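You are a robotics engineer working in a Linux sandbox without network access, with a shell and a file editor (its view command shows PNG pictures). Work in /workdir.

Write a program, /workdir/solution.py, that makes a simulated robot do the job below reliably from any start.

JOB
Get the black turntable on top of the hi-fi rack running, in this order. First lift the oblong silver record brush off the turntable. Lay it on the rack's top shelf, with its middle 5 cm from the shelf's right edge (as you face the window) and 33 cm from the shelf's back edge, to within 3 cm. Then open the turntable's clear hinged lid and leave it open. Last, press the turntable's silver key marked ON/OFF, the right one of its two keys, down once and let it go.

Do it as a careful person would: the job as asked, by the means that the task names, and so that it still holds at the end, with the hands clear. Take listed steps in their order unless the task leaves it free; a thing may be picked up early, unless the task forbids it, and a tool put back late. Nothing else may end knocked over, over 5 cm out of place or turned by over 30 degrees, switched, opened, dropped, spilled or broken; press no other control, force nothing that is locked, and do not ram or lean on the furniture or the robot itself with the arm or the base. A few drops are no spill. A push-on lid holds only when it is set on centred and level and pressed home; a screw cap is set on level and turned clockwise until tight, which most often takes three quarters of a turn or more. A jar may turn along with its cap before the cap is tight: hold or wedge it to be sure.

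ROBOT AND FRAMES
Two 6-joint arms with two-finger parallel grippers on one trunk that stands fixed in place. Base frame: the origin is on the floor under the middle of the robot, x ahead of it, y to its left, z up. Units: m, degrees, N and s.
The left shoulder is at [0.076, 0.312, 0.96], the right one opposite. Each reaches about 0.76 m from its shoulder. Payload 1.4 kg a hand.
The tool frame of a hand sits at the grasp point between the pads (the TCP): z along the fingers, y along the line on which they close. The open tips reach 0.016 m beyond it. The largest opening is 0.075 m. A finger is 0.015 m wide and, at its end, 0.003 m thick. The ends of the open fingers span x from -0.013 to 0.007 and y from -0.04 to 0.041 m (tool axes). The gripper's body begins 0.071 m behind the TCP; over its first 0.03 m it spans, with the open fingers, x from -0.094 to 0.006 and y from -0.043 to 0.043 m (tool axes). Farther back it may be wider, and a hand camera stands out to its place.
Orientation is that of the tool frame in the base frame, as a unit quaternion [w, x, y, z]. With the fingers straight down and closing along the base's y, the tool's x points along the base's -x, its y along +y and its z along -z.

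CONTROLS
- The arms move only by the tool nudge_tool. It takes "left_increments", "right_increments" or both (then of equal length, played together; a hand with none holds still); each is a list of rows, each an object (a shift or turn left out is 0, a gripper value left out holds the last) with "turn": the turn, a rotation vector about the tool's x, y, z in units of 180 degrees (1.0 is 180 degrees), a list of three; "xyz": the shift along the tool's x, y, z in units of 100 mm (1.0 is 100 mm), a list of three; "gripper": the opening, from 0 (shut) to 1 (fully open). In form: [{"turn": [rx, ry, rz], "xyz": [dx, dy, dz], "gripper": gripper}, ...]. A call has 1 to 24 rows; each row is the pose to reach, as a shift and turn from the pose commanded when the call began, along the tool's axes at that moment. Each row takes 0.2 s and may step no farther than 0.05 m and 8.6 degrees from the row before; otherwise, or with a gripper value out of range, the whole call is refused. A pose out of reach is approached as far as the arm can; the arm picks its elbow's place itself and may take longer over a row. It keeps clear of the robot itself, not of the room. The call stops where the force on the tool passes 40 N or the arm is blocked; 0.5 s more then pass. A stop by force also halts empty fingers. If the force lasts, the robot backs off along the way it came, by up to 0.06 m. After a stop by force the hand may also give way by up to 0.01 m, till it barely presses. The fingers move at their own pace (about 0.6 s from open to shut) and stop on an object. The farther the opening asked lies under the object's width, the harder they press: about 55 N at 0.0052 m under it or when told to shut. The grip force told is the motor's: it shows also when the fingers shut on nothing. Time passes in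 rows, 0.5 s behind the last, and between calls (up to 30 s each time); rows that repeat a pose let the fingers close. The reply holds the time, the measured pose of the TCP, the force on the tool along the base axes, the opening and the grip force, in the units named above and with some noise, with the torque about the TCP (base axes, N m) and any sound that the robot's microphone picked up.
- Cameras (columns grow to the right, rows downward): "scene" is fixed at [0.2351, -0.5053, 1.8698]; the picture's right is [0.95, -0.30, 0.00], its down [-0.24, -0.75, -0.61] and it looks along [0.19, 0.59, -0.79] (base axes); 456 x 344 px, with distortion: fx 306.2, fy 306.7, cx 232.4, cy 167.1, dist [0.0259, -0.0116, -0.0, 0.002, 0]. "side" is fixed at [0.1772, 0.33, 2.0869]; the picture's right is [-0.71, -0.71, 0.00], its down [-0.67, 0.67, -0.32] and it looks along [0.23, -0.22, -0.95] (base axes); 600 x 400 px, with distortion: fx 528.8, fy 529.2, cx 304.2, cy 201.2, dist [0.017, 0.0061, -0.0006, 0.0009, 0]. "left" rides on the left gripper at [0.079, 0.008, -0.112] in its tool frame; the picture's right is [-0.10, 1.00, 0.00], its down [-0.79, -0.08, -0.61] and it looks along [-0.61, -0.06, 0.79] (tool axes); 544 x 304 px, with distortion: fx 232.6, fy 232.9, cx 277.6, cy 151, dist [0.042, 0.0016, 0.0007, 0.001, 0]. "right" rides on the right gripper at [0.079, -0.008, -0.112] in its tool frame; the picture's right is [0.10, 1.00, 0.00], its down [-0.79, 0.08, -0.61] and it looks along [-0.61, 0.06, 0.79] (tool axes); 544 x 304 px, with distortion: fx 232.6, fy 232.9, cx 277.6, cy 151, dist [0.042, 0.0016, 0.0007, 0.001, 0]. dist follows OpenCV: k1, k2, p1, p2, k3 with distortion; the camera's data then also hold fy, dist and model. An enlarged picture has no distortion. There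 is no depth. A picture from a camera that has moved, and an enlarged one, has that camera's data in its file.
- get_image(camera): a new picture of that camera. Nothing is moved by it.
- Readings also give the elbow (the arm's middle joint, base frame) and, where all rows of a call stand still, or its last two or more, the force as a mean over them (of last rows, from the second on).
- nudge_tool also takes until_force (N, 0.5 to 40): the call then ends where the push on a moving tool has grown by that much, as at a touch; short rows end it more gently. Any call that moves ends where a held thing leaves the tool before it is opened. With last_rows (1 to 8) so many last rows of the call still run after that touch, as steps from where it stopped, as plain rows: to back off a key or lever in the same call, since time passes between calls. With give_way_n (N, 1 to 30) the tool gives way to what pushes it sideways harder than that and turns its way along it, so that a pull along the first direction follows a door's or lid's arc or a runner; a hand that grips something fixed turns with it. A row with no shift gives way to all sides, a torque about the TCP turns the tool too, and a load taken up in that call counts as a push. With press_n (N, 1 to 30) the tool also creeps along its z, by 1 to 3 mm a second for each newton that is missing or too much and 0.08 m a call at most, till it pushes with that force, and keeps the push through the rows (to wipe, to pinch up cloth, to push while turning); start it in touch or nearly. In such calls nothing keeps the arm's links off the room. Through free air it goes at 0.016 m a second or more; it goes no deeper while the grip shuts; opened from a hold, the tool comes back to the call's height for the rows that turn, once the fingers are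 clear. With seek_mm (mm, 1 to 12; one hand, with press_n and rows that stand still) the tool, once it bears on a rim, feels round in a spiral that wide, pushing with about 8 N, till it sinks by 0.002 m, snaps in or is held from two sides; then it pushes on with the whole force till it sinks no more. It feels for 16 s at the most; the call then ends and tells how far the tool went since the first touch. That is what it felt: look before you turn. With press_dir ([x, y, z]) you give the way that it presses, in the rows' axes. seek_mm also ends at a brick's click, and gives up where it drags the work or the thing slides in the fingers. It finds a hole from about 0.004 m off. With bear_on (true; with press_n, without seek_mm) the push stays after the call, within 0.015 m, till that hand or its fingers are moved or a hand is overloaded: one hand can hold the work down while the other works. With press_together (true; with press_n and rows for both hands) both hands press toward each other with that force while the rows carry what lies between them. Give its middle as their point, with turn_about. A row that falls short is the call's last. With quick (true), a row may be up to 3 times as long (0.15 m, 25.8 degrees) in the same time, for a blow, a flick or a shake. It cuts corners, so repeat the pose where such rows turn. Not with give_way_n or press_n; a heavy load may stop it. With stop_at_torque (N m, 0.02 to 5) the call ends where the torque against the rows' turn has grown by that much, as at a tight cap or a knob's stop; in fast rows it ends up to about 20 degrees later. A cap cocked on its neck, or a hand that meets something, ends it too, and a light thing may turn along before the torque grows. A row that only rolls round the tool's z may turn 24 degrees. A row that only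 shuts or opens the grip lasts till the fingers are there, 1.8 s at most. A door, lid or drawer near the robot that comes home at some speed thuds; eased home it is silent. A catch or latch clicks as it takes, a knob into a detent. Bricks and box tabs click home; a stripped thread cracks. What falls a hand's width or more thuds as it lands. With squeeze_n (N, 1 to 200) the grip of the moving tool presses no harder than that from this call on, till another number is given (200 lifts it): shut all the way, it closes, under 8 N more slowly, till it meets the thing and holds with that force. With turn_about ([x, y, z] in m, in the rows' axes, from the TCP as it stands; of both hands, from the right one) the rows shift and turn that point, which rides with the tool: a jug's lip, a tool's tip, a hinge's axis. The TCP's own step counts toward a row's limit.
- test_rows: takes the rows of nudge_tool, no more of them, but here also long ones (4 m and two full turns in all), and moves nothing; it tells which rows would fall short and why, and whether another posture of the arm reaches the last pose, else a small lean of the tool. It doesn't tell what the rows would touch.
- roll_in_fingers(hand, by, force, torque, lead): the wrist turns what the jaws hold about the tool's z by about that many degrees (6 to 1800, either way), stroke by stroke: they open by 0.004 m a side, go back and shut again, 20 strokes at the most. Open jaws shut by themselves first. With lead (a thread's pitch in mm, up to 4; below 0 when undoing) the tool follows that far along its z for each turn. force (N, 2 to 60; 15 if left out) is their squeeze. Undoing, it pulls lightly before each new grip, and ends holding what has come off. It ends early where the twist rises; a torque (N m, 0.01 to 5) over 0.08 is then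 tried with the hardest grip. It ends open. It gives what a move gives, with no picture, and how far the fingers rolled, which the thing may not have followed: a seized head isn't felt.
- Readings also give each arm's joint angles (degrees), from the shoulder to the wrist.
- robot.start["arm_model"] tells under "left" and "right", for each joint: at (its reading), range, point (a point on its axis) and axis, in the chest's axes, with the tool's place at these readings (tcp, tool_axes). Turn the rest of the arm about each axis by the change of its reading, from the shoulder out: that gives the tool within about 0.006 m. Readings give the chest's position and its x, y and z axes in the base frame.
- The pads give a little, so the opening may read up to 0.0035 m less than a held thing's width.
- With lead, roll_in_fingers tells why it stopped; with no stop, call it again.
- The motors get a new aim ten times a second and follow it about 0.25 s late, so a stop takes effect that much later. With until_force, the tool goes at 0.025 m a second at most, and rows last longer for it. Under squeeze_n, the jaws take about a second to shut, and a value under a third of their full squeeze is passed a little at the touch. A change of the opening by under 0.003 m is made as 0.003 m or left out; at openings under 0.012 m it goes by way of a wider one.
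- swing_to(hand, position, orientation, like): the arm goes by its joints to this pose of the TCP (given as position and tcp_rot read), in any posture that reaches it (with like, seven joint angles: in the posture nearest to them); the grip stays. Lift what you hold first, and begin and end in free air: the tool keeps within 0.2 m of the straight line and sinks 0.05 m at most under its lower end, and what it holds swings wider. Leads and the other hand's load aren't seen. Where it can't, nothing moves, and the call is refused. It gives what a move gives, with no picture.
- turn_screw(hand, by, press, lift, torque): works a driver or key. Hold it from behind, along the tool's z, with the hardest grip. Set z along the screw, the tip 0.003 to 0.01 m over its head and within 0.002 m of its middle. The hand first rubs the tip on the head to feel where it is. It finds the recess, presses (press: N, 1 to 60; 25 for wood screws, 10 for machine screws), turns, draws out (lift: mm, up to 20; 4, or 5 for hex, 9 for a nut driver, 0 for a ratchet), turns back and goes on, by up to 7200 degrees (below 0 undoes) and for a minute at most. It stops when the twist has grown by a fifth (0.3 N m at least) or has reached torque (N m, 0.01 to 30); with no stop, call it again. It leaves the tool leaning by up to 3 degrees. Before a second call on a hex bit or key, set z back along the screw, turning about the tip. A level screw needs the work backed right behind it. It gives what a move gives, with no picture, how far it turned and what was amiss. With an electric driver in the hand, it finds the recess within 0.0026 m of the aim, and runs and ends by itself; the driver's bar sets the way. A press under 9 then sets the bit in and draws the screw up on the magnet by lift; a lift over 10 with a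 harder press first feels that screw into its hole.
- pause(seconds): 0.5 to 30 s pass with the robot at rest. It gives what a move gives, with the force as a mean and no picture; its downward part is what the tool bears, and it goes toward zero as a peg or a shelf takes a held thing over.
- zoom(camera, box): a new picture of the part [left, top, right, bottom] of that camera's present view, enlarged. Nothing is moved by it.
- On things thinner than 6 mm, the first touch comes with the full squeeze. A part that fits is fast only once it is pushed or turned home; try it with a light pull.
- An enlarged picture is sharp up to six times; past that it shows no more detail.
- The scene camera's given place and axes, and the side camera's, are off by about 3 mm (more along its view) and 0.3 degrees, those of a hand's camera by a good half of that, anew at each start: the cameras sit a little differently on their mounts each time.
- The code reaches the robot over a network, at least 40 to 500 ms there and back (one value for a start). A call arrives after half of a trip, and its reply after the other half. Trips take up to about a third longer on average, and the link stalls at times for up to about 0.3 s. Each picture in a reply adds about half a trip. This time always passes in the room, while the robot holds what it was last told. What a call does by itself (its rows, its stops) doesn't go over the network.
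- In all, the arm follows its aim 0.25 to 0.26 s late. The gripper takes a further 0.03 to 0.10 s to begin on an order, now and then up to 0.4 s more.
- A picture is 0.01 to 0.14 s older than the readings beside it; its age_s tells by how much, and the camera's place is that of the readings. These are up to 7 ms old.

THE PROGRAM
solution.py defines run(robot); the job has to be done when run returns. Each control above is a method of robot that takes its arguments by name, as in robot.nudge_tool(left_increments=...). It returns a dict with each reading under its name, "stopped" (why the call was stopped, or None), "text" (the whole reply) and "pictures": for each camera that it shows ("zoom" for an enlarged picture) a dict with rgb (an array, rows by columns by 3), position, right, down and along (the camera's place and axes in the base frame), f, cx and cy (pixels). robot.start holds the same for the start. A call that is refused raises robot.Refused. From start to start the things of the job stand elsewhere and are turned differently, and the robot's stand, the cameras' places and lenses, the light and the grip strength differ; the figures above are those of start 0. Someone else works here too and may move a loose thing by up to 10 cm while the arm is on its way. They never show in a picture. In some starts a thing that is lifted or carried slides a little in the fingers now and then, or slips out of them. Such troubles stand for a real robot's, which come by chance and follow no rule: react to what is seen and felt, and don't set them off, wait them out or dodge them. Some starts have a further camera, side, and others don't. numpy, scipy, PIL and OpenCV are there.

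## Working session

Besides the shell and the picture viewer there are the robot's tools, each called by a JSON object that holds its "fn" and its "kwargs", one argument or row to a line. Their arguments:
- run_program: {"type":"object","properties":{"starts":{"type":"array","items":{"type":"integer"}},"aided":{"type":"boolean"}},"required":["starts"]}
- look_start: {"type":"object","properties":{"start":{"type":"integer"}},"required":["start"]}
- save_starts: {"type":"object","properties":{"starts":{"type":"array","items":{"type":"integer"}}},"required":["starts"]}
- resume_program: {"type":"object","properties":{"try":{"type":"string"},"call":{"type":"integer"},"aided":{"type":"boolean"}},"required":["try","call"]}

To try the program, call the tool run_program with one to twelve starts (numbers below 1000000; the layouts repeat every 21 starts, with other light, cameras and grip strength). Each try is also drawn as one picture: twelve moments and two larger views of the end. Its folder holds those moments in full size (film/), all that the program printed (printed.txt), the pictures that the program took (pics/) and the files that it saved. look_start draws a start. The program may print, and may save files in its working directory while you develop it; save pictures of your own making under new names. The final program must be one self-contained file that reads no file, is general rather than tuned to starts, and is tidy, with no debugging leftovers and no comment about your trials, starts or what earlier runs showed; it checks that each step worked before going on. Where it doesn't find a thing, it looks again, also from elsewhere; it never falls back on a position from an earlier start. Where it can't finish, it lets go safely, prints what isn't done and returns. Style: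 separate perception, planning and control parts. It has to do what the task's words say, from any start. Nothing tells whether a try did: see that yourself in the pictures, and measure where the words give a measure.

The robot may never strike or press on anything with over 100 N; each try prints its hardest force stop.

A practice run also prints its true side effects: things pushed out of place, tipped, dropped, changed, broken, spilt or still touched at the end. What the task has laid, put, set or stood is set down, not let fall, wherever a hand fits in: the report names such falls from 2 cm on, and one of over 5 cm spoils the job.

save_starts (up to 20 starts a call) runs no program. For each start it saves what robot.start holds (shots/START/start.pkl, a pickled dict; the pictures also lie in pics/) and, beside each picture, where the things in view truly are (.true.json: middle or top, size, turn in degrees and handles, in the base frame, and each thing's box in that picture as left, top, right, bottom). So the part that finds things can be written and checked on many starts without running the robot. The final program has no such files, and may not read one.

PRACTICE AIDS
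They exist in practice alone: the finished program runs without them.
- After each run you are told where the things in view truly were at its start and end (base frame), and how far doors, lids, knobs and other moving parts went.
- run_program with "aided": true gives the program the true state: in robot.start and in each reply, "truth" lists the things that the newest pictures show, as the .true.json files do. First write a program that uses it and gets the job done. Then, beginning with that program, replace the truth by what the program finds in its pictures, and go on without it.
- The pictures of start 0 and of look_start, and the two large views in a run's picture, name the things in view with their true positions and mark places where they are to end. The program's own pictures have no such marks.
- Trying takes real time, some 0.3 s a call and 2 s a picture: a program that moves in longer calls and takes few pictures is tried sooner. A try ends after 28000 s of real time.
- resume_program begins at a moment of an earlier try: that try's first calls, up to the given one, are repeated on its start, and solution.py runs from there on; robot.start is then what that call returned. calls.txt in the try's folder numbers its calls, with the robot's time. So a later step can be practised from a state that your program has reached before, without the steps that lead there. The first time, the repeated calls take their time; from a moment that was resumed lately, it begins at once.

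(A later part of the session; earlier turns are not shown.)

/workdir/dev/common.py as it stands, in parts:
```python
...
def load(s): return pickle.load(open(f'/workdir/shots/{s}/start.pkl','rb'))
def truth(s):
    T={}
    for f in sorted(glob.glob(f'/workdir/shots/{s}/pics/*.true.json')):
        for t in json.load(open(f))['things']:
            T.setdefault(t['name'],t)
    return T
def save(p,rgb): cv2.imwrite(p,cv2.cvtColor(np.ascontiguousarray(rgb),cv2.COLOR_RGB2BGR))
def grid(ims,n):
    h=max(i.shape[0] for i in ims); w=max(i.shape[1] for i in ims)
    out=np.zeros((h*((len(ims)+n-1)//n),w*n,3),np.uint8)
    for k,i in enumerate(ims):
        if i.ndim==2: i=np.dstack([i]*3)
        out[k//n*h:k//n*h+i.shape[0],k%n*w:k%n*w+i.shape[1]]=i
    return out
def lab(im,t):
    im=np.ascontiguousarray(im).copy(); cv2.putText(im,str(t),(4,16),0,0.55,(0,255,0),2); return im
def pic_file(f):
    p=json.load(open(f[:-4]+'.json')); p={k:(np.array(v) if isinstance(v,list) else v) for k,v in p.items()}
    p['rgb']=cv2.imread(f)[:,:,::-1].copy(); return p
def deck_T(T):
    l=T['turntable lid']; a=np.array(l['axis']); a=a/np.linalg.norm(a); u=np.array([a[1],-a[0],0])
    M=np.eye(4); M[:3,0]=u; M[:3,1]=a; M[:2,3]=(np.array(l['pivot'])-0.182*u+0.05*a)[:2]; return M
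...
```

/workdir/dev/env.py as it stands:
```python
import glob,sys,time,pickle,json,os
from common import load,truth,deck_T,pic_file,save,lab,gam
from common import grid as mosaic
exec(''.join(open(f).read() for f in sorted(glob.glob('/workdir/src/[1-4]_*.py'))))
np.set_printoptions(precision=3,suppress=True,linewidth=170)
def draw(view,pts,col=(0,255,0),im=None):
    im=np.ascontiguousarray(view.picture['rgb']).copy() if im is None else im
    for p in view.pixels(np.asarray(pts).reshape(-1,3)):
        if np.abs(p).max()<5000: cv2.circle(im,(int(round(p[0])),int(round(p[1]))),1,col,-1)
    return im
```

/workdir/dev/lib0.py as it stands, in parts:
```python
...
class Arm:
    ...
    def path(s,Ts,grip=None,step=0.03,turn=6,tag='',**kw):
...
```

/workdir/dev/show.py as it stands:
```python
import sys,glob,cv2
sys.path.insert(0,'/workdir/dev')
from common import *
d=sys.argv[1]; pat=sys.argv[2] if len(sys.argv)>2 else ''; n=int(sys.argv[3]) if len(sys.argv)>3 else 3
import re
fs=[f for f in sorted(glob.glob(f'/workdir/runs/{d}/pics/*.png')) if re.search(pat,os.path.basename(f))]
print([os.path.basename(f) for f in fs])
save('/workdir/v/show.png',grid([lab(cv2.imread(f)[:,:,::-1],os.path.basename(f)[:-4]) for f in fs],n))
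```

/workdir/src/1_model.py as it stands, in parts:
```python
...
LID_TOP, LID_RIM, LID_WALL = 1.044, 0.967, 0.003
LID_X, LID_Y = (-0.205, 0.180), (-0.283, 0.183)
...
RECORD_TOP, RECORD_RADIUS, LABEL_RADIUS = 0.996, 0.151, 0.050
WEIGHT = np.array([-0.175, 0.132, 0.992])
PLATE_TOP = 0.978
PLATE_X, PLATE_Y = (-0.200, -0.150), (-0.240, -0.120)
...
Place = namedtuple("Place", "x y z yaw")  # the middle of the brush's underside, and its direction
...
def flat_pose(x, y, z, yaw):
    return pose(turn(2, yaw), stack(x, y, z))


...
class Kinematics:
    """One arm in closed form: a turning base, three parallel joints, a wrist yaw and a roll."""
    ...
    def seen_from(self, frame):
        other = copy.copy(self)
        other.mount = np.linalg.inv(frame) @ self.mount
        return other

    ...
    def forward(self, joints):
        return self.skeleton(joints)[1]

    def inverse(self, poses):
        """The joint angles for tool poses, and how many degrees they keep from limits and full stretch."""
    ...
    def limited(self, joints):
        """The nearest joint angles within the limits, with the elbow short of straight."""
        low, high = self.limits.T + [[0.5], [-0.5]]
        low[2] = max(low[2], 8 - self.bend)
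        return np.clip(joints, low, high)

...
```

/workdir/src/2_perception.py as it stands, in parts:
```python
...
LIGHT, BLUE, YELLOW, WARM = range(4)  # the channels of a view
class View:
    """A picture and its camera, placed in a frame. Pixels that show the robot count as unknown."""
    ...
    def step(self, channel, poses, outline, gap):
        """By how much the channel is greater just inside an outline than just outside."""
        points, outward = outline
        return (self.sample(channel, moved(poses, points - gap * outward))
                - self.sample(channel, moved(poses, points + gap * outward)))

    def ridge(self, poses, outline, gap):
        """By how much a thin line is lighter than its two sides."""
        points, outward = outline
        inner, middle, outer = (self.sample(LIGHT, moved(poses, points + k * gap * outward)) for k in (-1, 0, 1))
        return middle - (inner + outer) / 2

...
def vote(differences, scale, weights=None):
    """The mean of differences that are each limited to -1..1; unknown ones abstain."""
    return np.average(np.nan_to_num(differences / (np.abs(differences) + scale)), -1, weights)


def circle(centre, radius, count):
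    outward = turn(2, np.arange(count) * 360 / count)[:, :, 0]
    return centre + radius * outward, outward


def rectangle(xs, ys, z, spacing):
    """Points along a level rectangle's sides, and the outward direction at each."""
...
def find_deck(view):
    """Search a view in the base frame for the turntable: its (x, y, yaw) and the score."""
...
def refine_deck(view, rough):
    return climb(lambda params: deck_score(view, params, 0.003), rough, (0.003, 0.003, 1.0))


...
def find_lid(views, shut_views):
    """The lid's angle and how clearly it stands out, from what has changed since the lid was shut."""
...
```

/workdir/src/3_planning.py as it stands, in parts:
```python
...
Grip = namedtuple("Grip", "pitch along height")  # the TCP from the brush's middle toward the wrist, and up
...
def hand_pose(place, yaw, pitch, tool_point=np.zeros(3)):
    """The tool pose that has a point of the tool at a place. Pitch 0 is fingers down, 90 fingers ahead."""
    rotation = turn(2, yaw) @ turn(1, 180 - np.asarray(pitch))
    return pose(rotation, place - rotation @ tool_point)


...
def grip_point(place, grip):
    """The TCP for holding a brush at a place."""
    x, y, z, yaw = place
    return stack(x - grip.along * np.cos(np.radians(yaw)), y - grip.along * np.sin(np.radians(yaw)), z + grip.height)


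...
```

```bash
cd /workdir && python dev/show.py 022_start2024 '^(00[126]|04[23]|082|116|148|298)' 3; cat runs/022_start2024/pics/001_scene.json; cat runs/022_start2024/pics/002_side.json; cat dev/common.py
```

```text
['001_scene.png', '002_side.png', '006_zoom.png', '042_zoom.png', '043_zoom.png', '082_zoom.png', '116_zoom.png', '148_zoom.png', '298_zoom.png']
{"position": [0.1177, 0.8988, 1.9813], "right": [-0.9434, -0.3316, 0.0], "down": [-0.2256, 0.6419, -0.7329], "along": [0.243, -0.6914, -0.6804], "f": 468.0, "cx": 232.4, "cy": 167.1, "fy": 468.7, "dist": [0.0259, -0.0116, -0.0, 0.002, 0], "model": "radial", "age_s": 0.103}{"position": [0.1942, -0.0133, 2.0966], "right": [-0.2896, -0.9572, 0.0], "down": [-0.9186, 0.2779, -0.281], "along": [0.269, -0.0814, -0.9597], "f": 528.8, "cx": 304.2, "cy": 201.2, "fy": 529.2, "dist": [0.017, 0.0061, -0.0006, 0.0009, 0], "model": "radial", "age_s": 0.083}import pickle, json, glob, os, numpy as np, cv2
def load(s): return pickle.load(open(f'/workdir/shots/{s}/start.pkl','rb'))
def truth(s):
    T={}
    for f in sorted(glob.glob(f'/workdir/shots/{s}/pics/*.true.json')):
        for t in json.load(open(f))['things']:
            T.setdefault(t['name'],t)
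    return T
def save(p,rgb): cv2.imwrite(p,cv2.cvtColor(np.ascontiguousarray(rgb),cv2.COLOR_RGB2BGR))
def grid(ims,n):
    h=max(i.shape[0] for i in ims); w=max(i.shape[1] for i in ims)
    out=np.zeros((h*((len(ims)+n-1)//n),w*n,3),np.uint8)
    for k,i in enumerate(ims):
        if i.ndim==2: i=np.dstack([i]*3)
        out[k//n*h:k//n*h+i.shape[0],k%n*w:k%n*w+i.shape[1]]=i
    return out
def lab(im,t):
    im=np.ascontiguousarray(im).copy(); cv2.putText(im,str(t),(4,16),0,0.55,(0,255,0),2); return im
def pic_file(f):
    p=json.load(open(f[:-4]+'.json')); p={k:(np.array(v) if isinstance(v,list) else v) for k,v in p.items()}
    p['rgb']=cv2.imread(f)[:,:,::-1].copy(); return p
def deck_T(T):
    l=T['turntable lid']; a=np.array(l['axis']); a=a/np.linalg.norm(a); u=np.array([a[1],-a[0],0])
    M=np.eye(4); M[:3,0]=u; M[:3,1]=a; M[:2,3]=(np.array(l['pivot'])-0.182*u+0.05*a)[:2]; return M
def project(p,P):
    d=np.asarray(P)-p['position']; z=d@p['along']; x=d@p['right']/z; y=d@p['down']/z
    if 'dist' in p:
        k1,k2,p1,p2,k3=p['dist']; r=x*x+y*y; g=1+k1*r+k2*r*r+k3*r**3
        x,y=x*g+2*p1*x*y+p2*(r+2*x*x),y*g+p1*(r+2*y*y)+2*p2*x*y
    return np.stack([p['cx']+p['f']*x,p['cy']+p.get('fy',p['f'])*y],-1)
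def rectify(p,M,z,u0,u1,v0,v1,res):
    U,V=np.meshgrid(np.arange(u1,u0,-res),np.arange(v1,v0,-res),indexing='ij')
    P=np.stack([U,V,np.full_like(U,z)],-1)@M[:3,:3].T+M[:3,3]
    q=project(p,P).astype(np.float32)
    return cv2.remap(p['rgb'],q[...,0],q[...,1],cv2.INTER_LINEAR)
def ticks(im,u0,u1,v0,v1,res,step=0.05):
    im=im.copy()
    for u in np.arange(np.ceil(u0/step)*step,u1,step):
        r=int(round((u1-u)/res)); cv2.line(im,(0,r),(12,r),(0,255,0),1); cv2.putText(im,'%.0f'%(u*1000),(14,r+4),0,0.4,(0,255,0),1)
        for v in np.arange(np.ceil(v0/step)*step,v1,step): im[min(r,im.shape[0]-1),min(int(round((v1-v)/res)),im.shape[1]-1)]=(0,255,0)
    for v in np.arange(np.ceil(v0/step)*step,v1,step):
        c=int(round((v1-v)/res)); cv2.line(im,(c,0),(c,10),(0,255,0),1); cv2.putText(im,'%.0f'%(v*1000),(c-12,22),0,0.4,(0,255,0),1)
    return im
def gam(im,g=0.6): return (255*(im/255.)**g).astype(np.uint8)
```

View /workdir/v/show.png

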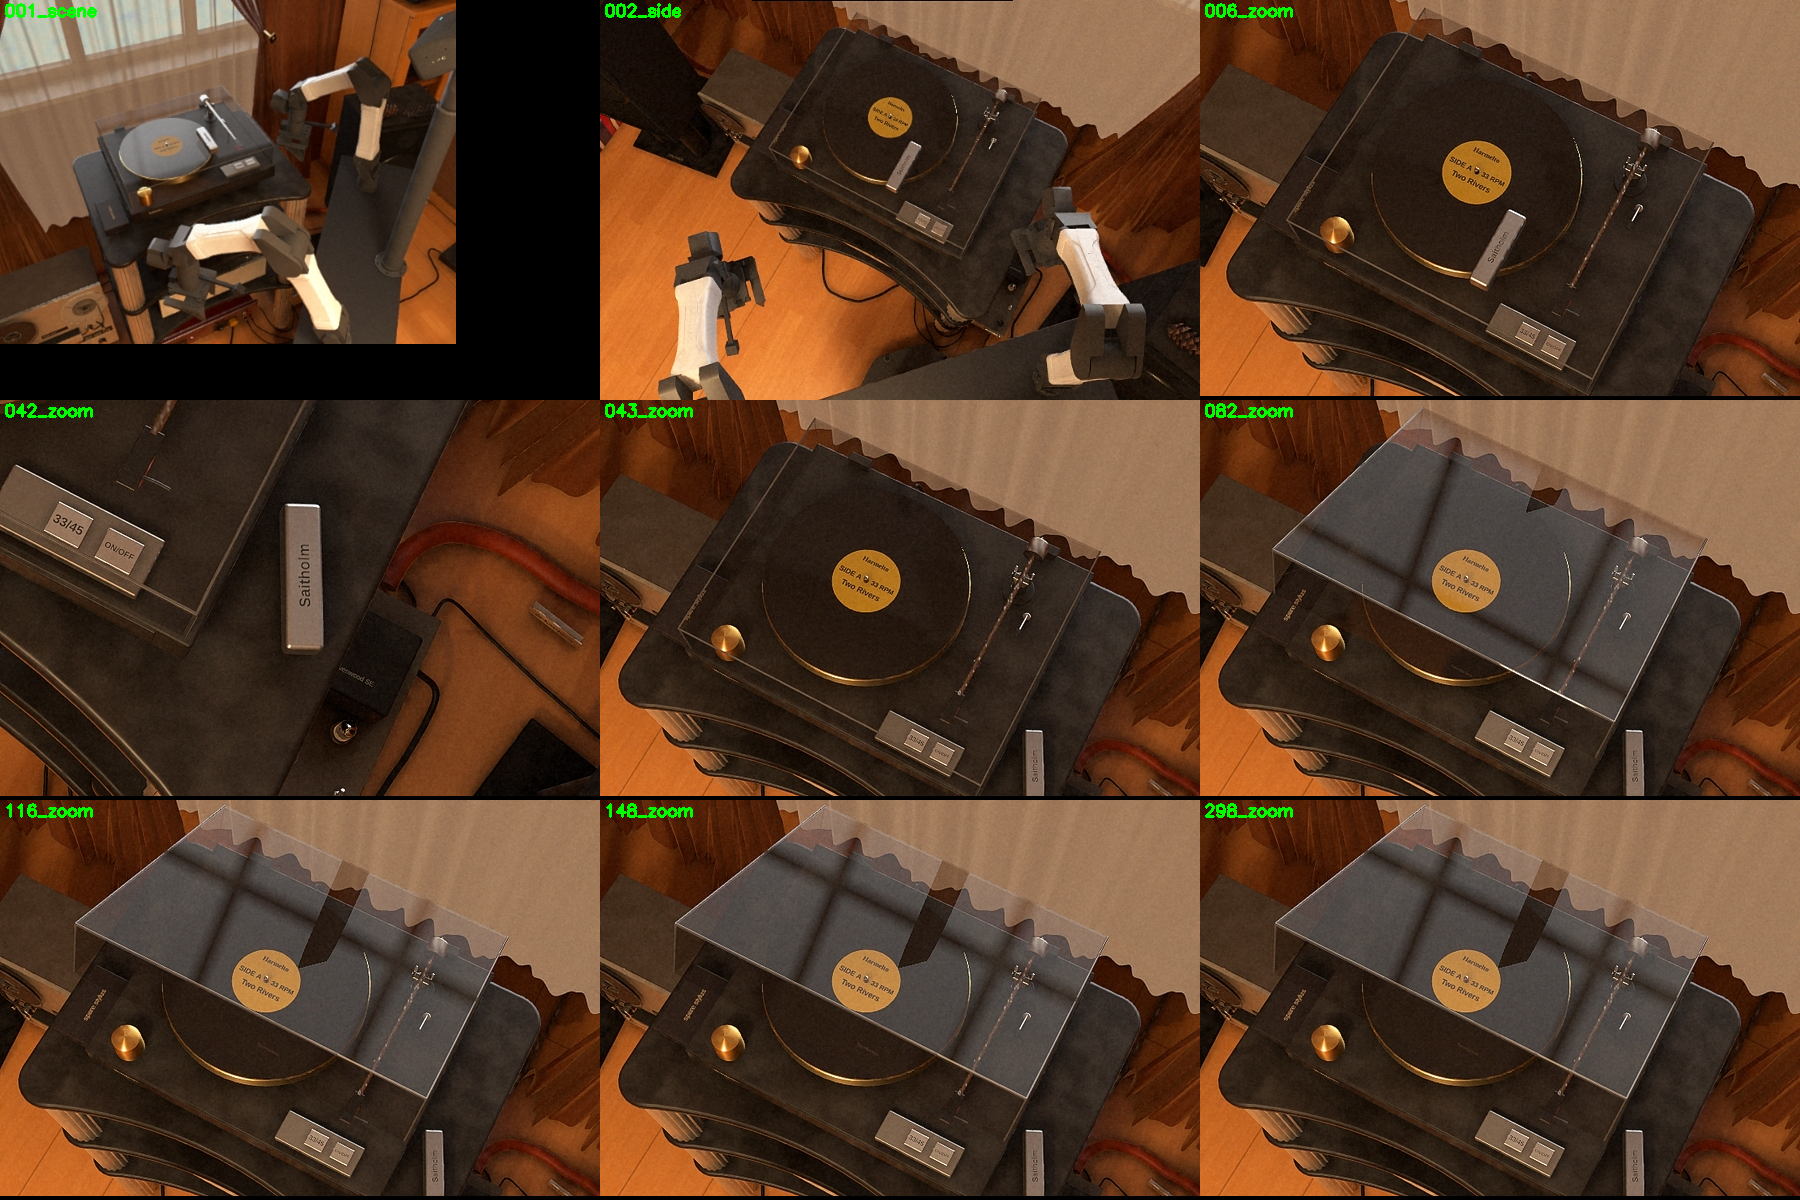

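```bash
cd /workdir && cat > dev/t_2024.py <<'EOF'
import sys; sys.path.insert(0,'/workdir/dev')
from env import *
d='/workdir/runs/022_start2024/pics/'
for n in ('001_scene','002_side'):
    v=View(pic_file(d+n+'.png'),np.eye(4)); print(n,find_deck(v))
(x,y,yaw),q=find_deck(View(pic_file(d+'002_side.png'),np.eye(4)))
F=flat_pose(x,y,0,yaw)
v=View(pic_file(d+'001_scene.png'),F); print('scene refine',refine_deck(v,(0,0,0)))
p=np.zeros((1,3)); poses=flat_pose(p[:,0],p[:,1],0,p[:,2]); gap=0.003
print(vote(v.step(YELLOW, poses, circle([0, 0, RECORD_TOP], LABEL_RADIUS, 32), gap),0.3),
 vote(v.step(LIGHT, poses, rectangle(PLATE_X, PLATE_Y, PLATE_TOP, 0.01), gap),0.25),
 vote(v.step(YELLOW, poses, circle(WEIGHT, 0.024, 12), 0.013),0.3),
 vote(v.ridge(poses, rectangle(LID_X, LID_Y, LID_TOP, 0.015), 1.5 * gap),0.08))
(a,b,c),_=refine_deck(View(pic_file(d+'006_zoom.png'),F),(0,0,0)); F=F@flat_pose(a,b,0,c)
shut=View(pic_file(d+'043_zoom.png'),F)
for n in ('082','116','148','180','298'):
    print(n,find_lid([View(pic_file(d+n+'_zoom.png'),F)],[shut]))
EOF
python dev/t_2024.py; grep -h "find_lid" runs/0{14,15,17,18,19,20,21}*/trace.txt | awk '{print $5,$6,$NF}' | tr -d '(),' | tr '\n' ';'
```

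```text
001_scene (array([  0.099,  -0.516, -84.75 ]), np.float32(0.35217375))
002_side (array([  0.703,  -0.135, -45.125]), np.float32(2.0491939))
scene refine (array([0.   , 0.006, 0.375]), np.float32(1.3897059))
[0.227] [0.563] [0.324] [0.155]
082 (np.float64(21.5), np.float64(1.6844288701155539))
116 (np.float64(27.5), np.float64(1.6730114093866721))
148 (np.float64(27.5), np.float64(1.6600252674085392))
180 (np.float64(27.5), np.float64(1.698394565815473))
298 (np.float64(28.0), np.float64(1.6682106525142342))
19.0 3.7454945251295704 19.3;62.5 3.715845306269779 62.0;72.0 4.028230601702463 71.8;30.5 1.0612719458774018 -0.0;16.0 2.819686091837117 16.5;63.5 2.951683814087573 63.1;72.5 2.7490866159611125 73.0;18.5 2.5025016510498124 18.2;62.0 2.753815680907049 62.0;73.5 2.861463040012674 73.9;17.5 3.3699291097570225 18.0;61.5 3.728318532382171 61.8;73.5 4.131653517337895 73.6;18.0 5.155022219652332 18.1;61.5 4.788849292158381 61.0;73.0 5.121147486890121 73.1;16.0 2.769795567251917 17.0;60.5 3.5879393514407143 61.2;75.0 3.93298155458258 74.9;19.5 3.2350176317387276 18.7;60.5 3.3064235284913788 60.5;73.0 3.6983041622387103 72.8;19.0 3.154655373400797 18.4;60.5 2.8850586247339898 61.0;74.5 3.1015245635740065 74.2;18.0 5.397360564825326 18.6;62.0 5.758960382779277 61.6;71.5 6.163248352815136 71.3;22.0 5.10101393431982 21.1;62.0 5.204468806441213 61.5;70.5 5.17674181894702 70.8;19.5 3.5742853261380922 19.2;60.0 3.3890636932300797 59.8;71.5 3.7924129924606373 71.4;23.0 4.875770852356209 22.7;61.5 4.752881857296882 61.3;71.5 5.307709594869537 71.5;22.0 2.5687807015190454 22.1;61.5 3.6911094255691306 61.7;72.5 3.6655002061136823 72.9;20.5 3.5275724985795462 20.6;60.0 3.307582797971469 60.1;73.0 3.373485179346627 73.2;18.5 5.600671779537617 18.7;61.5 5.038711977794465 61.8;74.0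 6.132578733284806 73.7;20.0 2.004937282441221 18.4;61.0 2.826425913108371 62.7;72.0 3.4742517254077163 73.6;18.0 3.0814208081782666 19.1;63.5 1.9526196117247014 61.6;72.5 3.1933015957270587 73.2;17.0 4.066923261383488 17.3;20.0 3.7473409995886975 20.4;60.5 3.9860221621361727 59.9;72.5 4.5593190655757185 72.1;19.5 2.5661809776182714 18.8;61.5 3.100107561775565 61.8;70.0 3.112387546836352 70.4;19.0 4.793823115164341 19.3;62.0 4.186826586855247 62.4;74.5 4.2864260301737485 75.0;20.5 3.2027232380436637 20.5;60.5 3.33361467459661 60.5;73.0 3.875711162851545 72.8;20.5 6.226885941790049 20.5;61.5 5.664512044545699 61.0;72.0 6.136557405579236 71.6;20.0 3.69540108046822 20.4;61.5 4.11880247729751 61.4;73.5 4.6669700702447505 73.7;78.5 1.3694257776442895 -0.0;17.0 2.803658454143554 17.9;62.0 2.1079490947849395 60.9;73.5 3.0912674055370086 74.0;19.5 2.794110623119503 19.4;62.0 3.1669844042697024 61.8;71.5 2.998308757508941 71.2;20.5 2.604354784790913 20.3;60.5 2.7997655153860617 60.9;74.0 2.425929585913496 74.6;21.0 3.1744069041686793 21.9;62.0 3.2394508406854023 61.4;73.0 3.7944137049697675 72.7;19.0 3.2352160333398174 19.9;62.0 2.00899663853076 61.4;71.5 2.5852534527350985 70.8;22.5 3.6304071460784244 21.8;60.0 4.051286085013127 59.9;74.5 4.226701856481751 73.6;20.0 3.1778662728445535 20.3;62.0 3.274452322149401 61.5;72.0 3.211394954613881 71.6;20.0 3.503128841735919 20.0;62.5 3.672409446095725 61.6;75.5 4.008528359984231 75.0;19.0 3.101973564750427 19.2;62.5 3.064081880046079 62.7;75.0 2.8018097824446233 75.0;22.0 2.6017766255302575 22.3;63.0 2.0540098336746895 62.0;73.5 3.175470901710102 74.1;22.5 3.059222109397151 22.4;61.5 3.243615654837629 61.3;71.5 3.277021906354802 71.0;22.0 2.831666925583356 22.3;62.0 2.6728458159464905 61.5;72.5 2.5006412933518276 72.6;
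```

{"fn": "run_program", "kwargs": {
  "starts": [2026],
  "aided": true
}}

```text
start 2026: the program ran to its end; ended at 284 s after 140 calls; force stops 0; side effects: none; picture: runs/023_start2026/film.png
truly, at the start (base frame, m): carbon record brush middle [0.558, 0.074, 1.062], turned 0.0 degrees; turntable lid middle [0.621, 0.204, 1.028], turned to -0.0 degrees (shut 0.0, open 75.0); black turntable start key middle [0.465, 0.039, 0.98], slid to -0.0 (shut 0.0, open 0.002); brass weight middle [0.465, 0.386, 0.986], turned -90.0 degrees; fir cone middle [0.501, -0.528, 0.967], turned -96.0 degrees; stylus box lid middle [0.509, 0.487, 0.916], turned to -0.0 degrees (shut 0.0, open 105.0); stylus box middle [0.51, 0.487, 0.899], turned -90.0 degrees; red ornament middle [0.45, -0.049, 0.649], turned -90.0 degrees; disc player next key middle [0.448, 0.016, 0.701], slid to -0.0 (shut 0.0, open 0.002); right speaker grille middle [0.423, -0.599, 0.639], turned -102.0 degrees; black turntable speed key middle [0.465, 0.079, 0.98], slid to -0.0 (shut 0.0, open 0.002); disc player back key middle [0.448, 0.052, 0.701], slid to -0.0 (shut 0.0, open 0.002); disc player power key middle [0.448, 0.385, 0.675], slid to -0.0 (shut 0.0, open 0.002); right loudspeaker middle [0.541, -0.624, 0.638], turned -102.0 degrees; disc player stop key middle [0.448, 0.092, 0.701], slid to -0.0 (shut 0.0, open 0.002); black turntable cue lever middle [0.682, 0.024, 0.985], turned to -0.0 degrees (shut 0.0, open 50.0)
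truly, at the end (base frame, m): carbon record brush middle [0.558, 0.074, 1.062], turned 0.0 degrees; turntable lid middle [0.621, 0.204, 1.028], turned to -0.0 degrees (shut 0.0, open 75.0); black turntable start key middle [0.465, 0.039, 0.98], slid to -0.0 (shut 0.0, open 0.002); fir cone middle [0.501, -0.528, 0.967], turned -96.0 degrees; brass weight middle [0.465, 0.386, 0.986], turned -90.0 degrees; stylus box lid middle [0.509, 0.487, 0.916], turned to -0.0 degrees (shut 0.0, open 105.0); fir cone middle [0.449, -0.655, 0.965], turned 76.0 degrees; stylus box middle [0.51, 0.487, 0.899], turned -90.0 degrees; disc player power key middle [0.448, 0.385, 0.675], slid to -0.0 (shut 0.0, open 0.002)
truly, parts that move: turntable lid turns from 0 (shut) to 75 (open) degrees: -0 at the start, -0 to -0 on the way, -0 at the end; black turntable start key slides from 0 (shut) to 2 (open) mm: -0 at the start, -0 to -0 on the way, -0 at the end; stylus box lid turns from 0 (shut) to 105 (open) degrees: -0 at the start, -0 to -0 on the way, -0 at the end; disc player next key slides from 0 (shut) to 2 (open) mm: -0 at the start, -0 to -0 on the way, -0 at the end; black turntable speed key slides from 0 (shut) to 2 (open) mm: -0 at the start, -0 to -0 on the way, -0 at the end; disc player back key slides from 0 (shut) to 2 (open) mm: -0 at the start, -0 to -0 on the way, -0 at the end; disc player power key slides from 0 (shut) to 2 (open) mm: -0 at the start, -0 to -0 on the way, -0 at the end; disc player stop key slides from 0 (shut) to 2 (open) mm: -0 at the start, -0 to -0 on the way, -0 at the end
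Stopped: the brush could not be laid in its place. Not done: lay the brush on the shelf, open the lid, check the brush, press the ON/OFF key, check the brush at the end.
```

```bash
cd /workdir && head -45 runs/023_start2026/trace.txt | cut -c1-220; echo; for f in runs/0{14,15,17,18,19,20,21}*/trace.txt; do grep -m1 " take_b" $f | sed "s|^|$(basename $(dirname $f)) |" | cut -c1-130; done
```

```text
  1   0.0   SEE find_deck (array([ 0.632,  0.246, -0.375]), 1.3254474)  | b[-82 -180 1062][0 0] lid -0.0
  2   0.0   SEE find_deck (array([0.639, 0.257, 0.   ]), 1.9262403)  | b[-82 -180 1062][0 0] lid -0.0
  3   5.1 l move [-448 268 1038] p30 lag [2 -0 0] F [-0 0 -0] [3 3 3] op75  | b[-82 -180 1062][0 0] lid -0.0  
  4   7.5 r move [-326 -620 1038] p30 lag [2 -0 0] F [-0 0 0] [3 0 3] op75  | b[-82 -180 1062][0 0] lid -0.0  
  8   7.5   SEE find_shelf (0.21799999999999997, -0.398, 0.8273483264722986)  | b[-82 -180 1062][0 0] lid -0.0
 10   7.5   SEE brush [-82 -181 1044] -0 q0.73  | b[-82 -180 1062][0 0] lid -0.0
 12   7.5   SEE brush [-81 -182 1044] -0 q0.72  | b[-82 -180 1062][0 0] lid -0.0
 12   7.5   SEE brush [184 -346 886] 88 q0.25  | b[-82 -180 1062][0 0] lid -0.0
 14   7.5   SEE brush [185 -346 886] 87 q0.26  | b[-82 -180 1062][0 0] lid -0.0
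 14   7.5 PLAN Transfer(side='right', grip=Grip(pitch=55.0, along=0.02, height=0.024), take=Place(x=-0.080, y=-0.182, z=1.044, yaw=15.5), put=Place(x=-0.119, y=-0.353, z=0.886, yaw=25))
 15  21.1 r move [-102 -187 1113] p62 lag [-2 1 5] F [1 0 -1] [2 3 3] op75  | b[-82 -180 1062][0 0] lid -0.0  
 16  21.1   SEE find_brush_end [7,8,4] q1.54  | b[-82 -180 1062][0 0] lid -0.0
 17  24.4 r take_b [-94 -180 1063] p55 lag [8 9 44] F [1 -0 -5] [-4 -3 3] op75  | b[-82 -180 1062][0 0] lid -0.0  
 18  26.7 r move [-92 -179 1103] p63 lag [1 1 -9] F [-1 -0 1] [0 -1 -2] op75  | b[-82 -180 1062][0 0] lid -0.0  
 19  32.4 r move [-328 -620 1039] p30 lag [1 0 1] F [0 0 -1] [2 0 4] op75  | b[-82 -180 1062][0 0] lid -0.0  
 21  32.4   SEE brush [-82 -181 1044] -0 q0.73  | b[-82 -180 1062][0 0] lid -0.0
 23  32.4   SEE brush [-81 -182 1044] -0 q0.72  | b[-82 -180 1062][0 0] lid -0.0
 23  32.4   SEE brush [184 -346 886] 88 q0.24  | b[-82 -180 1062][0 0] lid -0.0
 25  32.4   SEE brush [185 -347 886] 88 q0.26  | b[-82 -180 1062][0 0] lid -0.0
 25  32.4 PLAN Transfer(side='right', grip=Grip(pitch=55.0, along=0.02, height=0.024), take=Place(x=-0.080, y=-0.182, z=1.044, yaw=15.5), put=Place(x=-0.119, y=-0.353, z=0.886, yaw=25))
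 26  44.3 r move [-103 -187 1112] p62 lag [-3 1 4] F [1 0 -1] [-9 -8 -7] op75  | b[-82 -180 1062][0 0] lid -0.0  
 27  44.3   SEE find_brush_end [8,8,4] q1.57  | b[-82 -180 1062][0 0] lid -0.0
 28  48.2 r take_b [-91 -177 1063] p56 lag [10 11 44] F [-0 -1 -5] [-6 -4 2] op75  | b[-82 -180 1062][0 0] lid -0.0  
 29  50.4 r move [-91 -179 1104] p63 lag [1 1 -8] F [-1 -0 1] [-2 -2 -1] op75  | b[-82 -180 1062][0 0] lid -0.0  
 30  56.1 r move [-325 -621 1040] p31 lag [3 -0 2] F [-0 0 -0] [1 -0 2] op75  | b[-82 -180 1062][0 0] lid -0.0  
 32  56.1   SEE brush [-82 -181 1044] -0 q0.73  | b[-82 -180 1062][0 0] lid -0.0
 34  56.1   SEE brush [-81 -182 1044] -0 q0.71  | b[-82 -180 1062][0 0] lid -0.0
 34  56.1   SEE brush [184 -346 886] 88 q0.24  | b[-82 -180 1062][0 0] lid -0.0
 36  56.1   SEE brush [184 -347 886] 88 q0.26  | b[-82 -180 1062][0 0] lid -0.0
 36  56.1 PLAN Transfer(side='right', grip=Grip(pitch=55.0, along=0.02, height=0.024), take=Place(x=-0.080, y=-0.182, z=1.044, yaw=15.5), put=Place(x=-0.119, y=-0.353, z=0.886, yaw=25))
 37  67.7 r move [-102 -186 1109] p61 lag [-2 1 1] F [0 0 -0] [4 6 4] op75  | b[-82 -180 1062][0 0] lid -0.0  
 38  67.7   SEE find_brush_end [7,7,4] q1.58  | b[-82 -180 1062][0 0] lid -0.0
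 39  71.0 r take_b [-94 -179 1063] p55 lag [7 9 43] F [0 -0 -5] [-3 -2 3] op75  | b[-82 -180 1062][0 0] lid -0.0  
 40  73.2 r move [-92 -180 1102] p63 lag [1 1 -10] F [-1 -1 1] [10 8 5] op75  | b[-82 -180 1062][0 0] lid -0.0  
 41  78.8 r move [-329 -621 1038] p30 lag [-0 -0 0] F [0 0 -0] [4 1 5] op75  | b[-82 -180 1062][0 0] lid -0.0  
 43  78.8   SEE brush [-82 -181 1044] -0 q0.73  | b[-82 -180 1062][0 0] lid -0.0
 45  78.8   SEE brush [-81 -182 1044] -0 q0.71  | b[-82 -180 1062][0 0] lid -0.0
 45  78.8   SEE brush [184 -346 886] 88 q0.25  | b[-82 -180 1062][0 0] lid -0.0
 47  78.8   SEE brush [185 -346 886] 87 q0.26  | b[-82 -180 1062][0 0] lid -0.0
 47  78.8 PLAN Transfer(side='right', grip=Grip(pitch=55.0, along=0.02, height=0.024), take=Place(x=-0.080, y=-0.182, z=1.044, yaw=15.5), put=Place(x=-0.119, y=-0.353, z=0.886, yaw=25))
 48  90.6 r move [-103 -187 1115] p62 lag [-3 1 7] F [1 0 -1] [2 4 3] op75  | b[-82 -180 1062][0 0] lid -0.0  
 49  90.6   SEE find_brush_end [8,8,4] q1.55  | b[-82 -180 1062][0 0] lid -0.0
 50  94.1 r take_b [-92 -175 1064] p56 lag [9 13 45] F [-0 -1 -5] [0 0 3] op75  | b[-82 -180 1062][0 0] lid -0.0  
 51  96.3 r move [-90 -180 1103] p63 lag [2 -1 -9] F [-1 -1 1] [10 9 5] op75  | b[-82 -180 1062][0 0] lid -0.0  
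 52 101.9 r move [-325 -621 1040] p31 lag [3 -1 2] F [-0 1 -0] [3 1 4] op75  | b[-82 -180 1062][0 0] lid -0.0  

014_start2  18  23.4 l take_b [-33 -121 1075] p48 lag [-0 0 7] F [1 -0 -1] [4 -3 5] op75  | b[-12 -123 1062][0 0] lid -0.0  
014_start3  17  22.1 r take_b [-153 -265 1073] p43 lag [-1 -0 5] F [1 0 -1] [3 2 1] op75  | b[-131 -264 1062][0 0] lid -0.0  
014_start5  18  24.8 l take_b [-113 -168 1065] p46 lag [-0 0 -3] F [-0 -0 1] [5 -3 3] op75  | b[-82 -169 1062][0 0] lid -0.0  
014_start8  18  23.9 r take_b [-124 -102 1072] p51 lag [-1 -2 4] F [1 0 -1] [-8 -5 -5] op75  | b[-114 -96 1062][0 0] lid -0.0  
015_start1  12  25.7 l take_b [-76 -213 1065] p46 lag [1 0 -3] F [-0 -0 1] [5 -4 4] op75  | b[-43 -213 1062][0 0] lid -0.0  
015_start16  12  20.8 r take_b [-134 -108 1073] p48 lag [0 0 5] F [0 1 -1] [5 4 3] op75  | b[-126 -102 1062][0 0] lid -0.0  
015_start23  12  25.1 l take_b [-30 -119 1076] p48 lag [1 -1 8] F [1 -0 -1] [6 -3 4] op75  | b[-12 -123 1062][0 0] lid -0.0  
015_start29  17  36.6 l take_b [-240 -111 916] p51 lag [0 1 6] F [2 -0 -2] [1 0 2] op52  | b[-114 -96 1062][0 0] lid -0.0  
015_start4  11  21.5 r take_b [-131 -217 1072] p52 lag [-1 1 4] F [0 0 -1] [3 6 4] op75  | b[-109 -214 1062][0 0] lid -0.0  
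015_start6  12  19.3 l take_b [-87 -146 1071] p43 lag [-1 -0 3] F [0 -0 -1] [4 -1 2] op75  | b[-77 -143 1062][0 0] lid -0.0  
015_start7  11  21.6 r take_b [-96 -203 1080] p57 lag [-1 1 12] F [1 0 -2] [2 2 3] op75  | b[-64 -196 1062][0 0] lid -0.0  
015_start9  12  26.7 l take_b [-44 -113 1073] p48 lag [-2 -1 5] F [1 -0 -1] [-8 2 -4] op75  | b[-34 -110 1062][0 0] lid -0.0  
017_start10  11  21.3 r take_b [-120 -182 1075] p55 lag [-1 -0 2] F [-0 -0 -0] [5 4 3] op75  | b[-82 -180 1062][0 0] lid -0.0  
017_start108  11  17.9 r take_b [-152 -266 1068] p47 lag [-1 1 -4] F [-0 0 1] [7 6 5] op75  | b[-131 -264 1062][0 0] lid -0.0  
017_start11  12  22.7 l take_b [-56 -260 1067] p47 lag [1 -1 -6] F [-1 0 1] [8 -6 5] op75  | b[-29 -256 1062][0 0] lid -0.0  
017_start12  12  22.8 l take_b [-88 -132 1067] p46 lag [1 0 -4] F [-1 0 1] [6 -3 5] op75  | b[-57 -128 1062][0 0] lid -0.0  
017_start29  12  19.2 r take_b [-124 -104 1074] p52 lag [-2 -1 6] F [1 1 -2] [0 1 3] op75  | b[-114 -96 1062][0 0] lid -0.0  
017_start37  12  23.7 r take_b [-133 -117 1078] p48 lag [0 -0 5] F [0 1 -1] [2 3 4] op75  | b[-126 -102 1062][0 0] lid -0.0  
018_start100  19  27.7 r take_b [-144 -109 1064] p47 lag [-0 1 -4] F [-1 -0 1] [6 5 5] op75  | b[-126 -102 1062][0 0] lid -0.0  
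018_start13  17  27.0 l take_b [-137 -34 1067] p46 lag [-0 -2 -2] F [-0 0 1] [4 -0 4] op75  | b[-108 -33 1062][0 0] lid -0.0  
018_start20  18  22.7 l take_b [-82 -170 1077] p59 lag [-1 -3 -5] F [-0 0 1] [9 -5 4] op75  | b[-29 -177 1062][0 0] lid -0.0  
019_start100  13  23.7 r take_b [-148 -95 1066] p47 lag [0 -1 4] F [0 0 -1] [-6 -3 -3] op75  | b[-126 -102 1062][0 0] lid -0.0  
019_start23  12  22.8 l take_b [-69 -118 1088] p57 lag [1 1 -4] F [-0 0 1] [5 -2 2] op75  | b[-12 -123 1062][0 0] lid -0.0  
019_start33  12  20.5 l take_b [-81 -137 1068] p46 lag [1 -1 -4] F [-1 0 1] [8 -2 4] op75  | b[-57 -128 1062][0 0] lid -0.0  
020_start1002  17  17.2 r take_b [-154 -217 1073] p52 lag [-0 -0 7] F [1 0 -1] [2 2 2] op75  | b[-131 -211 1062][0 0] lid -0.0  
020_start1003  11  16.7 r take_b [-126 -100 1065] p51 lag [-0 1 -2] F [-0 0 0] [4 4 3] op75  | b[-126 -102 1062][0 0] lid -0.0  
020_start1007  18  27.6 l take_b [-60 -170 1071] p47 lag [-2 -1 3] F [0 -0 -1] [-10 5 -6] op75  | b[-29 -177 1062][0 0] lid -0.0  
020_start1008  18  29.7 l take_b [-141 -198 1070] p46 lag [1 0 -3] F [-0 0 1] [4 -2 3] op75  | b[-105 -196 1062][0 0] lid -0.0  
020_start1010  18  19.0 l take_b [-31 -120 1077] p47 lag [-0 0 1] F [0 -0 -0] [-7 2 -3] op75  | b[-12 -123 1062][0 0] lid -0.0  
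020_start1016  12  15.9 r take_b [-118 -101 1072] p52 lag [-2 -0 4] F [0 0 -1] [-11 -6 -6] op75  | b[-114 -96 1062][0 0] lid -0.0 
020_start1019  12  24.1 l take_b [-47 -257 1080] p48 lag [-1 0 5] F [0 -0 -1] [4 -3 5] op75  | b[-29 -256 1062][0 0] lid -0.0  
020_start1022  17  15.4 r take_b [-132 -255 1079] p47 lag [-1 2 4] F [1 0 -1] [-7 -6 -6] op75  | b[-125 -256 1062][0 0] lid -0.0  
020_start1023  11  16.3 r take_b [-154 -224 1072] p51 lag [-1 -0 4] F [1 1 -1] [-6 -8 -7] op75  | b[-131 -211 1062][0 0] lid -0.0 
020_start1024  18  21.7 r take_b [-129 -100 1077] p52 lag [0 -1 9] F [1 0 -2] [-2 -1 0] op75  | b[-126 -102 1062][0 0] lid -0.0  
021_start1003  11  17.7 r take_b [-135 -106 1068] p51 lag [0 1 -4] F [-1 -0 1] [6 6 5] op75  | b[-126 -102 1062][0 0] lid -0.0  
021_start1022  17  17.9 r take_b [-131 -256 1076] p47 lag [-0 2 2] F [0 0 -0] [2 4 3] op75  | b[-125 -256 1062][0 0] lid -0.0  
021_start1034  18  22.4 l take_b [-121 -163 1063] p46 lag [-0 -2 -3] F [-0 0 1] [6 -4 4] op75  | b[-82 -169 1062][0 0] lid -0.0  
```

```bash
cd /workdir; cat > /tmp/a.py <<'EOF'
import sys; sys.path.insert(0,'/workdir/dev')
from env import *
st=load(10); k=Kinematics(st,'right').seen_from(deck_T(truth(10)))
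for off in ([0,0,0],[.007,.008,.004]):
    take=Place(-0.080+off[0],-0.182+off[1],1.044+off[2],15.5); g=Grip(55,.02,.024)
    j,m=k.inverse(hand_pose(grip_point(take,g),take.yaw,55)); print(j,m,grip_point(take,g),k.forward(k.limited(j))[:3,3])
EOF
python /tmp/a.py; cat dev/t_all.py
```

```text
[ 42.04   48.788  28.835  50.427 111.47   15.986] 4.452691970531664 [-0.099 -0.187  1.068] [-0.099 -0.187  1.068]
[ 42.18   56.427  13.769  57.888 111.58   16.079] -6.591198841708779 [-0.092 -0.179  1.072] [-0.103 -0.189  1.018]
from env import *
def balls(S,frame):
    b=[Kinematics(S,k).seen_from(frame).balls(np.array(S[k+'_joint angles'])[JOINTS],0.075) for k in SIDES]
    return np.vstack([x[0] for x in b]),np.r_[b[0][1],b[1][1]]
rows=[]
for s in sorted(int(x) for x in os.listdir('/workdir/shots')):
    if s<int(sys.argv[1]): continue
    S=load(s); T=truth(s); M=deck_T(T); b=T['carbon record brush']; bc=moved(np.linalg.inv(M),[b['centre']])[0]
    out=''
    for c in('scene','side'):
        if c not in S['pictures']: continue
        v=View(S['pictures'][c],np.eye(4),balls(S,np.eye(4))); p,q=find_deck(v)
        F=flat_pose(p[0],p[1],0,p[2]); E=np.linalg.inv(M)@F
        v=View(S['pictures'][c],F,balls(S,F))
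        bk,rt,sq=find_shelf([v])
        B,bq=find_brush([v],LID_X,LID_Y,LID_TOP)
        r=[E[0,3]*1e3,E[1,3]*1e3,np.degrees(np.arctan2(E[1,0],E[0,0])),q,(bk-SHELF_X[1])*1e3,(rt-SHELF_Y[0])*1e3,sq,(B.x-bc[0])*1e3,(B.y-bc[1])*1e3,B.yaw,bq]
        rows.append(r); out+=' | '+(str(v.eye.round(2)) if c=='scene' else '')+' %.0f %.0f %.1f q%.1f sh %.0f %.0f q%.1f br %.0f %.0f %.0f q%.2f'%tuple(r)
    print('%6d'%s,out)
rows=np.array(rows); print(rows.mean(0),rows.std(0))
```

{"fn": "save_starts", "kwargs": {
  "starts": [3158,3166,3179,3187,3200,3208,3221,3229,3242,3250,3263,3271,3284,3292,3305,3313,3326,3334,3347,2024]
}}

```text
shots/3158: start.pkl, pics/000_scene.true.json, pics/000_right.true.json, pics/000_left.true.json, pics/000_side.true.json
shots/3166: start.pkl, pics/000_scene.true.json, pics/000_right.true.json, pics/000_left.true.json, pics/000_side.true.json
shots/3179: start.pkl, pics/000_scene.true.json, pics/000_right.true.json, pics/000_left.true.json, pics/000_side.true.json
shots/3187: start.pkl, pics/000_scene.true.json, pics/000_right.true.json, pics/000_left.true.json, pics/000_side.true.json
shots/3200: start.pkl, pics/000_scene.true.json, pics/000_right.true.json, pics/000_left.true.json, pics/000_side.true.json
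shots/3208: start.pkl, pics/000_scene.true.json, pics/000_right.true.json, pics/000_left.true.json, pics/000_side.true.json
shots/3221: start.pkl, pics/000_scene.true.json, pics/000_right.true.json, pics/000_left.true.json, pics/000_side.true.json
shots/3229: start.pkl, pics/000_scene.true.json, pics/000_right.true.json, pics/000_left.true.json, pics/000_side.true.json
shots/3242: start.pkl, pics/000_scene.true.json, pics/000_right.true.json, pics/000_left.true.json, pics/000_side.true.json
shots/3250: start.pkl, pics/000_scene.true.json, pics/000_right.true.json, pics/000_left.true.json, pics/000_side.true.json
shots/3263: start.pkl, pics/000_scene.true.json, pics/000_right.true.json, pics/000_left.true.json, pics/000_side.true.json
shots/3271: start.pkl, pics/000_scene.true.json, pics/000_right.true.json, pics/000_left.true.json, pics/000_side.true.json
shots/3284: start.pkl, pics/000_scene.true.json, pics/000_right.true.json, pics/000_left.true.json, pics/000_side.true.json
shots/3292: start.pkl, pics/000_scene.true.json, pics/000_right.true.json, pics/000_left.true.json, pics/000_side.true.json
shots/3305: start.pkl, pics/000_scene.true.json, pics/000_right.true.json, pics/000_left.true.json, pics/000_side.true.json
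shots/3313: start.pkl, pics/000_scene.true.json, pics/000_right.true.json, pics/000_left.true.json, pics/000_side.true.json
shots/3326: start.pkl, pics/000_scene.true.json, pics/000_right.true.json, pics/000_left.true.json, pics/000_side.true.json
shots/3334: start.pkl, pics/000_scene.true.json, pics/000_right.true.json, pics/000_left.true.json, pics/000_side.true.json
shots/3347: start.pkl, pics/000_scene.true.json, pics/000_right.true.json, pics/000_left.true.json, pics/000_side.true.json
shots/2024: start.pkl, pics/000_scene.true.json, pics/000_right.true.json, pics/000_left.true.json, pics/000_side.true.json
```

```bash
cd /workdir/dev && time python t_all.py 2024 | grep -v '^ *[59]000'; python - <<'EOF'
import sys; sys.path.insert(0,'/workdir/dev')
from common import *
ss=[2024,3158,3166,3179,3187,3200,3208,3221,3229,3242,3250,3263,3271,3284,3292,3305,3313,3326,3334,3347]
save('/workdir/v/show.png',grid([lab(load(s)['pictures']['scene']['rgb'][20:280,40:400],s) for s in ss],5))
EOF
```

```text
  2024  | [-0.33 -0.86  1.98] -240 125 -80.7 q0.6 sh 15 -4 q0.2 br 240 -147 -20 q0.49 |  2 -2 -0.1 q2.0 sh -2 -0 q1.0 br -1 1 0 q0.78
  3158  | [0.56 0.09 1.81] 2 -6 -0.4 q1.3 sh -1 -3 q0.8 br -6 -3 2 q0.60 |  1 0 -0.1 q1.9 sh -1 -1 q1.0 br -1 -1 0 q0.74
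  3166  | [-0.61  0.27  1.97] -5 4 0.3 q1.9 sh -1 1 q1.0 br 1 -1 0 q0.67 |  1 1 -0.2 q2.2 sh -0 -0 q1.1 br -0 1 -1 q0.74
  3179  | [-0.4  -1.16  1.94] -6 -4 0.5 q1.2 sh -3 2 q0.9 br 1 1 2 q0.61 |  2 4 0.1 q1.7 sh 4 -0 q1.1 br 1 0 -0 q0.71
  3187  | [ 0.47 -0.01  1.91] 2 -2 -0.4 q1.4 sh -2 2 q0.9 br -5 -2 2 q0.61 |  2 -3 0.1 q1.9 sh 1 -0 q1.1 br 1 -0 -0 q0.74
  3200  | [-1.38  0.49  2.28] 17 11 -0.7 q1.3 sh -5 -0 q0.9 br -1 -5 0 q0.56 |  6 -0 -1.1 q1.7 sh -4 -2 q1.0 br -3 -4 0 q0.63
  3208  | [0.44 0.11 1.92] -1 -7 -0.5 q1.5 sh -2 2 q0.8 br -5 -3 0 q0.56 |  3 2 0.1 q1.9 sh 2 -5 q1.0 br 1 -1 0 q0.76
  3221  | [0.59 0.05 1.79] -8 3 -0.1 q1.3 sh -0 4 q0.9 br -2 -2 0 q0.57 |  -5 2 0.1 q2.1 sh -0 1 q1.1 br -1 1 0 q0.68
  3229  | [0.42 0.03 1.95] 3 -9 0.5 q1.5 sh -0 3 q0.8 br 1 -0 0 q0.65 |  -2 2 -0.2 q2.0 sh -0 -2 q0.9 br 1 0 0 q0.75
  3242  | [ 0.57 -0.13  1.82] -1 4 -0.1 q1.4 sh 7 -5 q1.0 br 2 1 -6 q0.53 |  -2 6 0.0 q2.0 sh 1 -1 q1.0 br 2 1 0 q0.71
  3250  | [ 0.3  -0.61  1.88] -4 8 0.3 q1.3 sh 1 1 q0.8 br 4 -5 0 q0.58 |  3 0 -0.1 q2.0 sh 3 -2 q1.0 br 1 -0 0 q0.73
  3263  | [0.29 0.25 1.97] -4 1 0.1 q1.7 sh 2 2 q0.7 br 3 -3 -0 q0.58 |  2 2 -0.2 q2.0 sh 1 -0 q1.0 br 1 0 1 q0.75
  3271  | [-0.32 -0.74  1.91] 4 4 -0.4 q1.6 sh 1 -1 q0.8 br -1 1 -0 q0.65 |  4 3 0.0 q1.8 sh 1 1 q0.8 br -1 -2 0 q0.65
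  3284  | [-1.35  0.49  2.29] -6 1 0.0 q1.4 sh -6 -1 q1.0 br 2 -0 0 q0.65 |  -2 6 0.1 q1.9 sh 1 1 q1.0 br 2 2 -2 q0.74
  3292  | [-0.37 -1.22  1.87] 2 3 0.7 q1.0 sh -5 -1 q0.7 br -1 1 -2 q0.60 |  2 -2 0.0 q2.1 sh 1 -1 q1.0 br 2 1 0 q0.75
  3305  | [-0.86  0.78  1.7 ] -68 -588 2.6 q0.6 sh -37 25 q0.2 br 277 -112 -72 q0.51 |  0 -2 -0.2 q1.8 sh -2 -3 q1.1 br -1 -1 0 q0.75
  3313  | [-0.34 -1.17  1.96] 1 6 0.0 q1.4 sh 1 1 q1.0 br -0 0 0 q0.66 |  4 -2 0.0 q2.0 sh 1 -1 q0.9 br -0 0 0 q0.79
  3326  | [-0.32 -1.19  1.93] -5 5 -0.1 q1.4 sh -1 -2 q1.0 br 2 -0 -2 q0.62 |  2 6 0.0 q2.0 sh 1 -2 q0.8 br 0 -1 0 q0.78
  3334  | [-0.93  0.1   1.76] 4 4 0.3 q1.6 sh -4 -0 q0.9 br 2 -5 -0 q0.58 |  -2 6 0.3 q2.1 sh -0 -0 q0.9 br 1 -0 -0 q0.74
  3347  | [-0.57 -0.53  1.75] -209 -171 -67.0 q0.4 sh -30 -5 q0.1 br 60 63 -24 q0.57 |  1 -1 -0.4 q2.1 sh 1 -1 q0.9 br 0 -1 0 q0.77
[-8.041 -9.143 -2.475  1.662 -1.1    0.2    0.883  9.793 -3.889 -2.083  0.651] [41.5   80.236 13.326  0.409  6.843  3.864  0.208 46.99  24.979  9.923  0.084]
real	2m0.862s
user	1m39.977s
sys	0m20.797s
```

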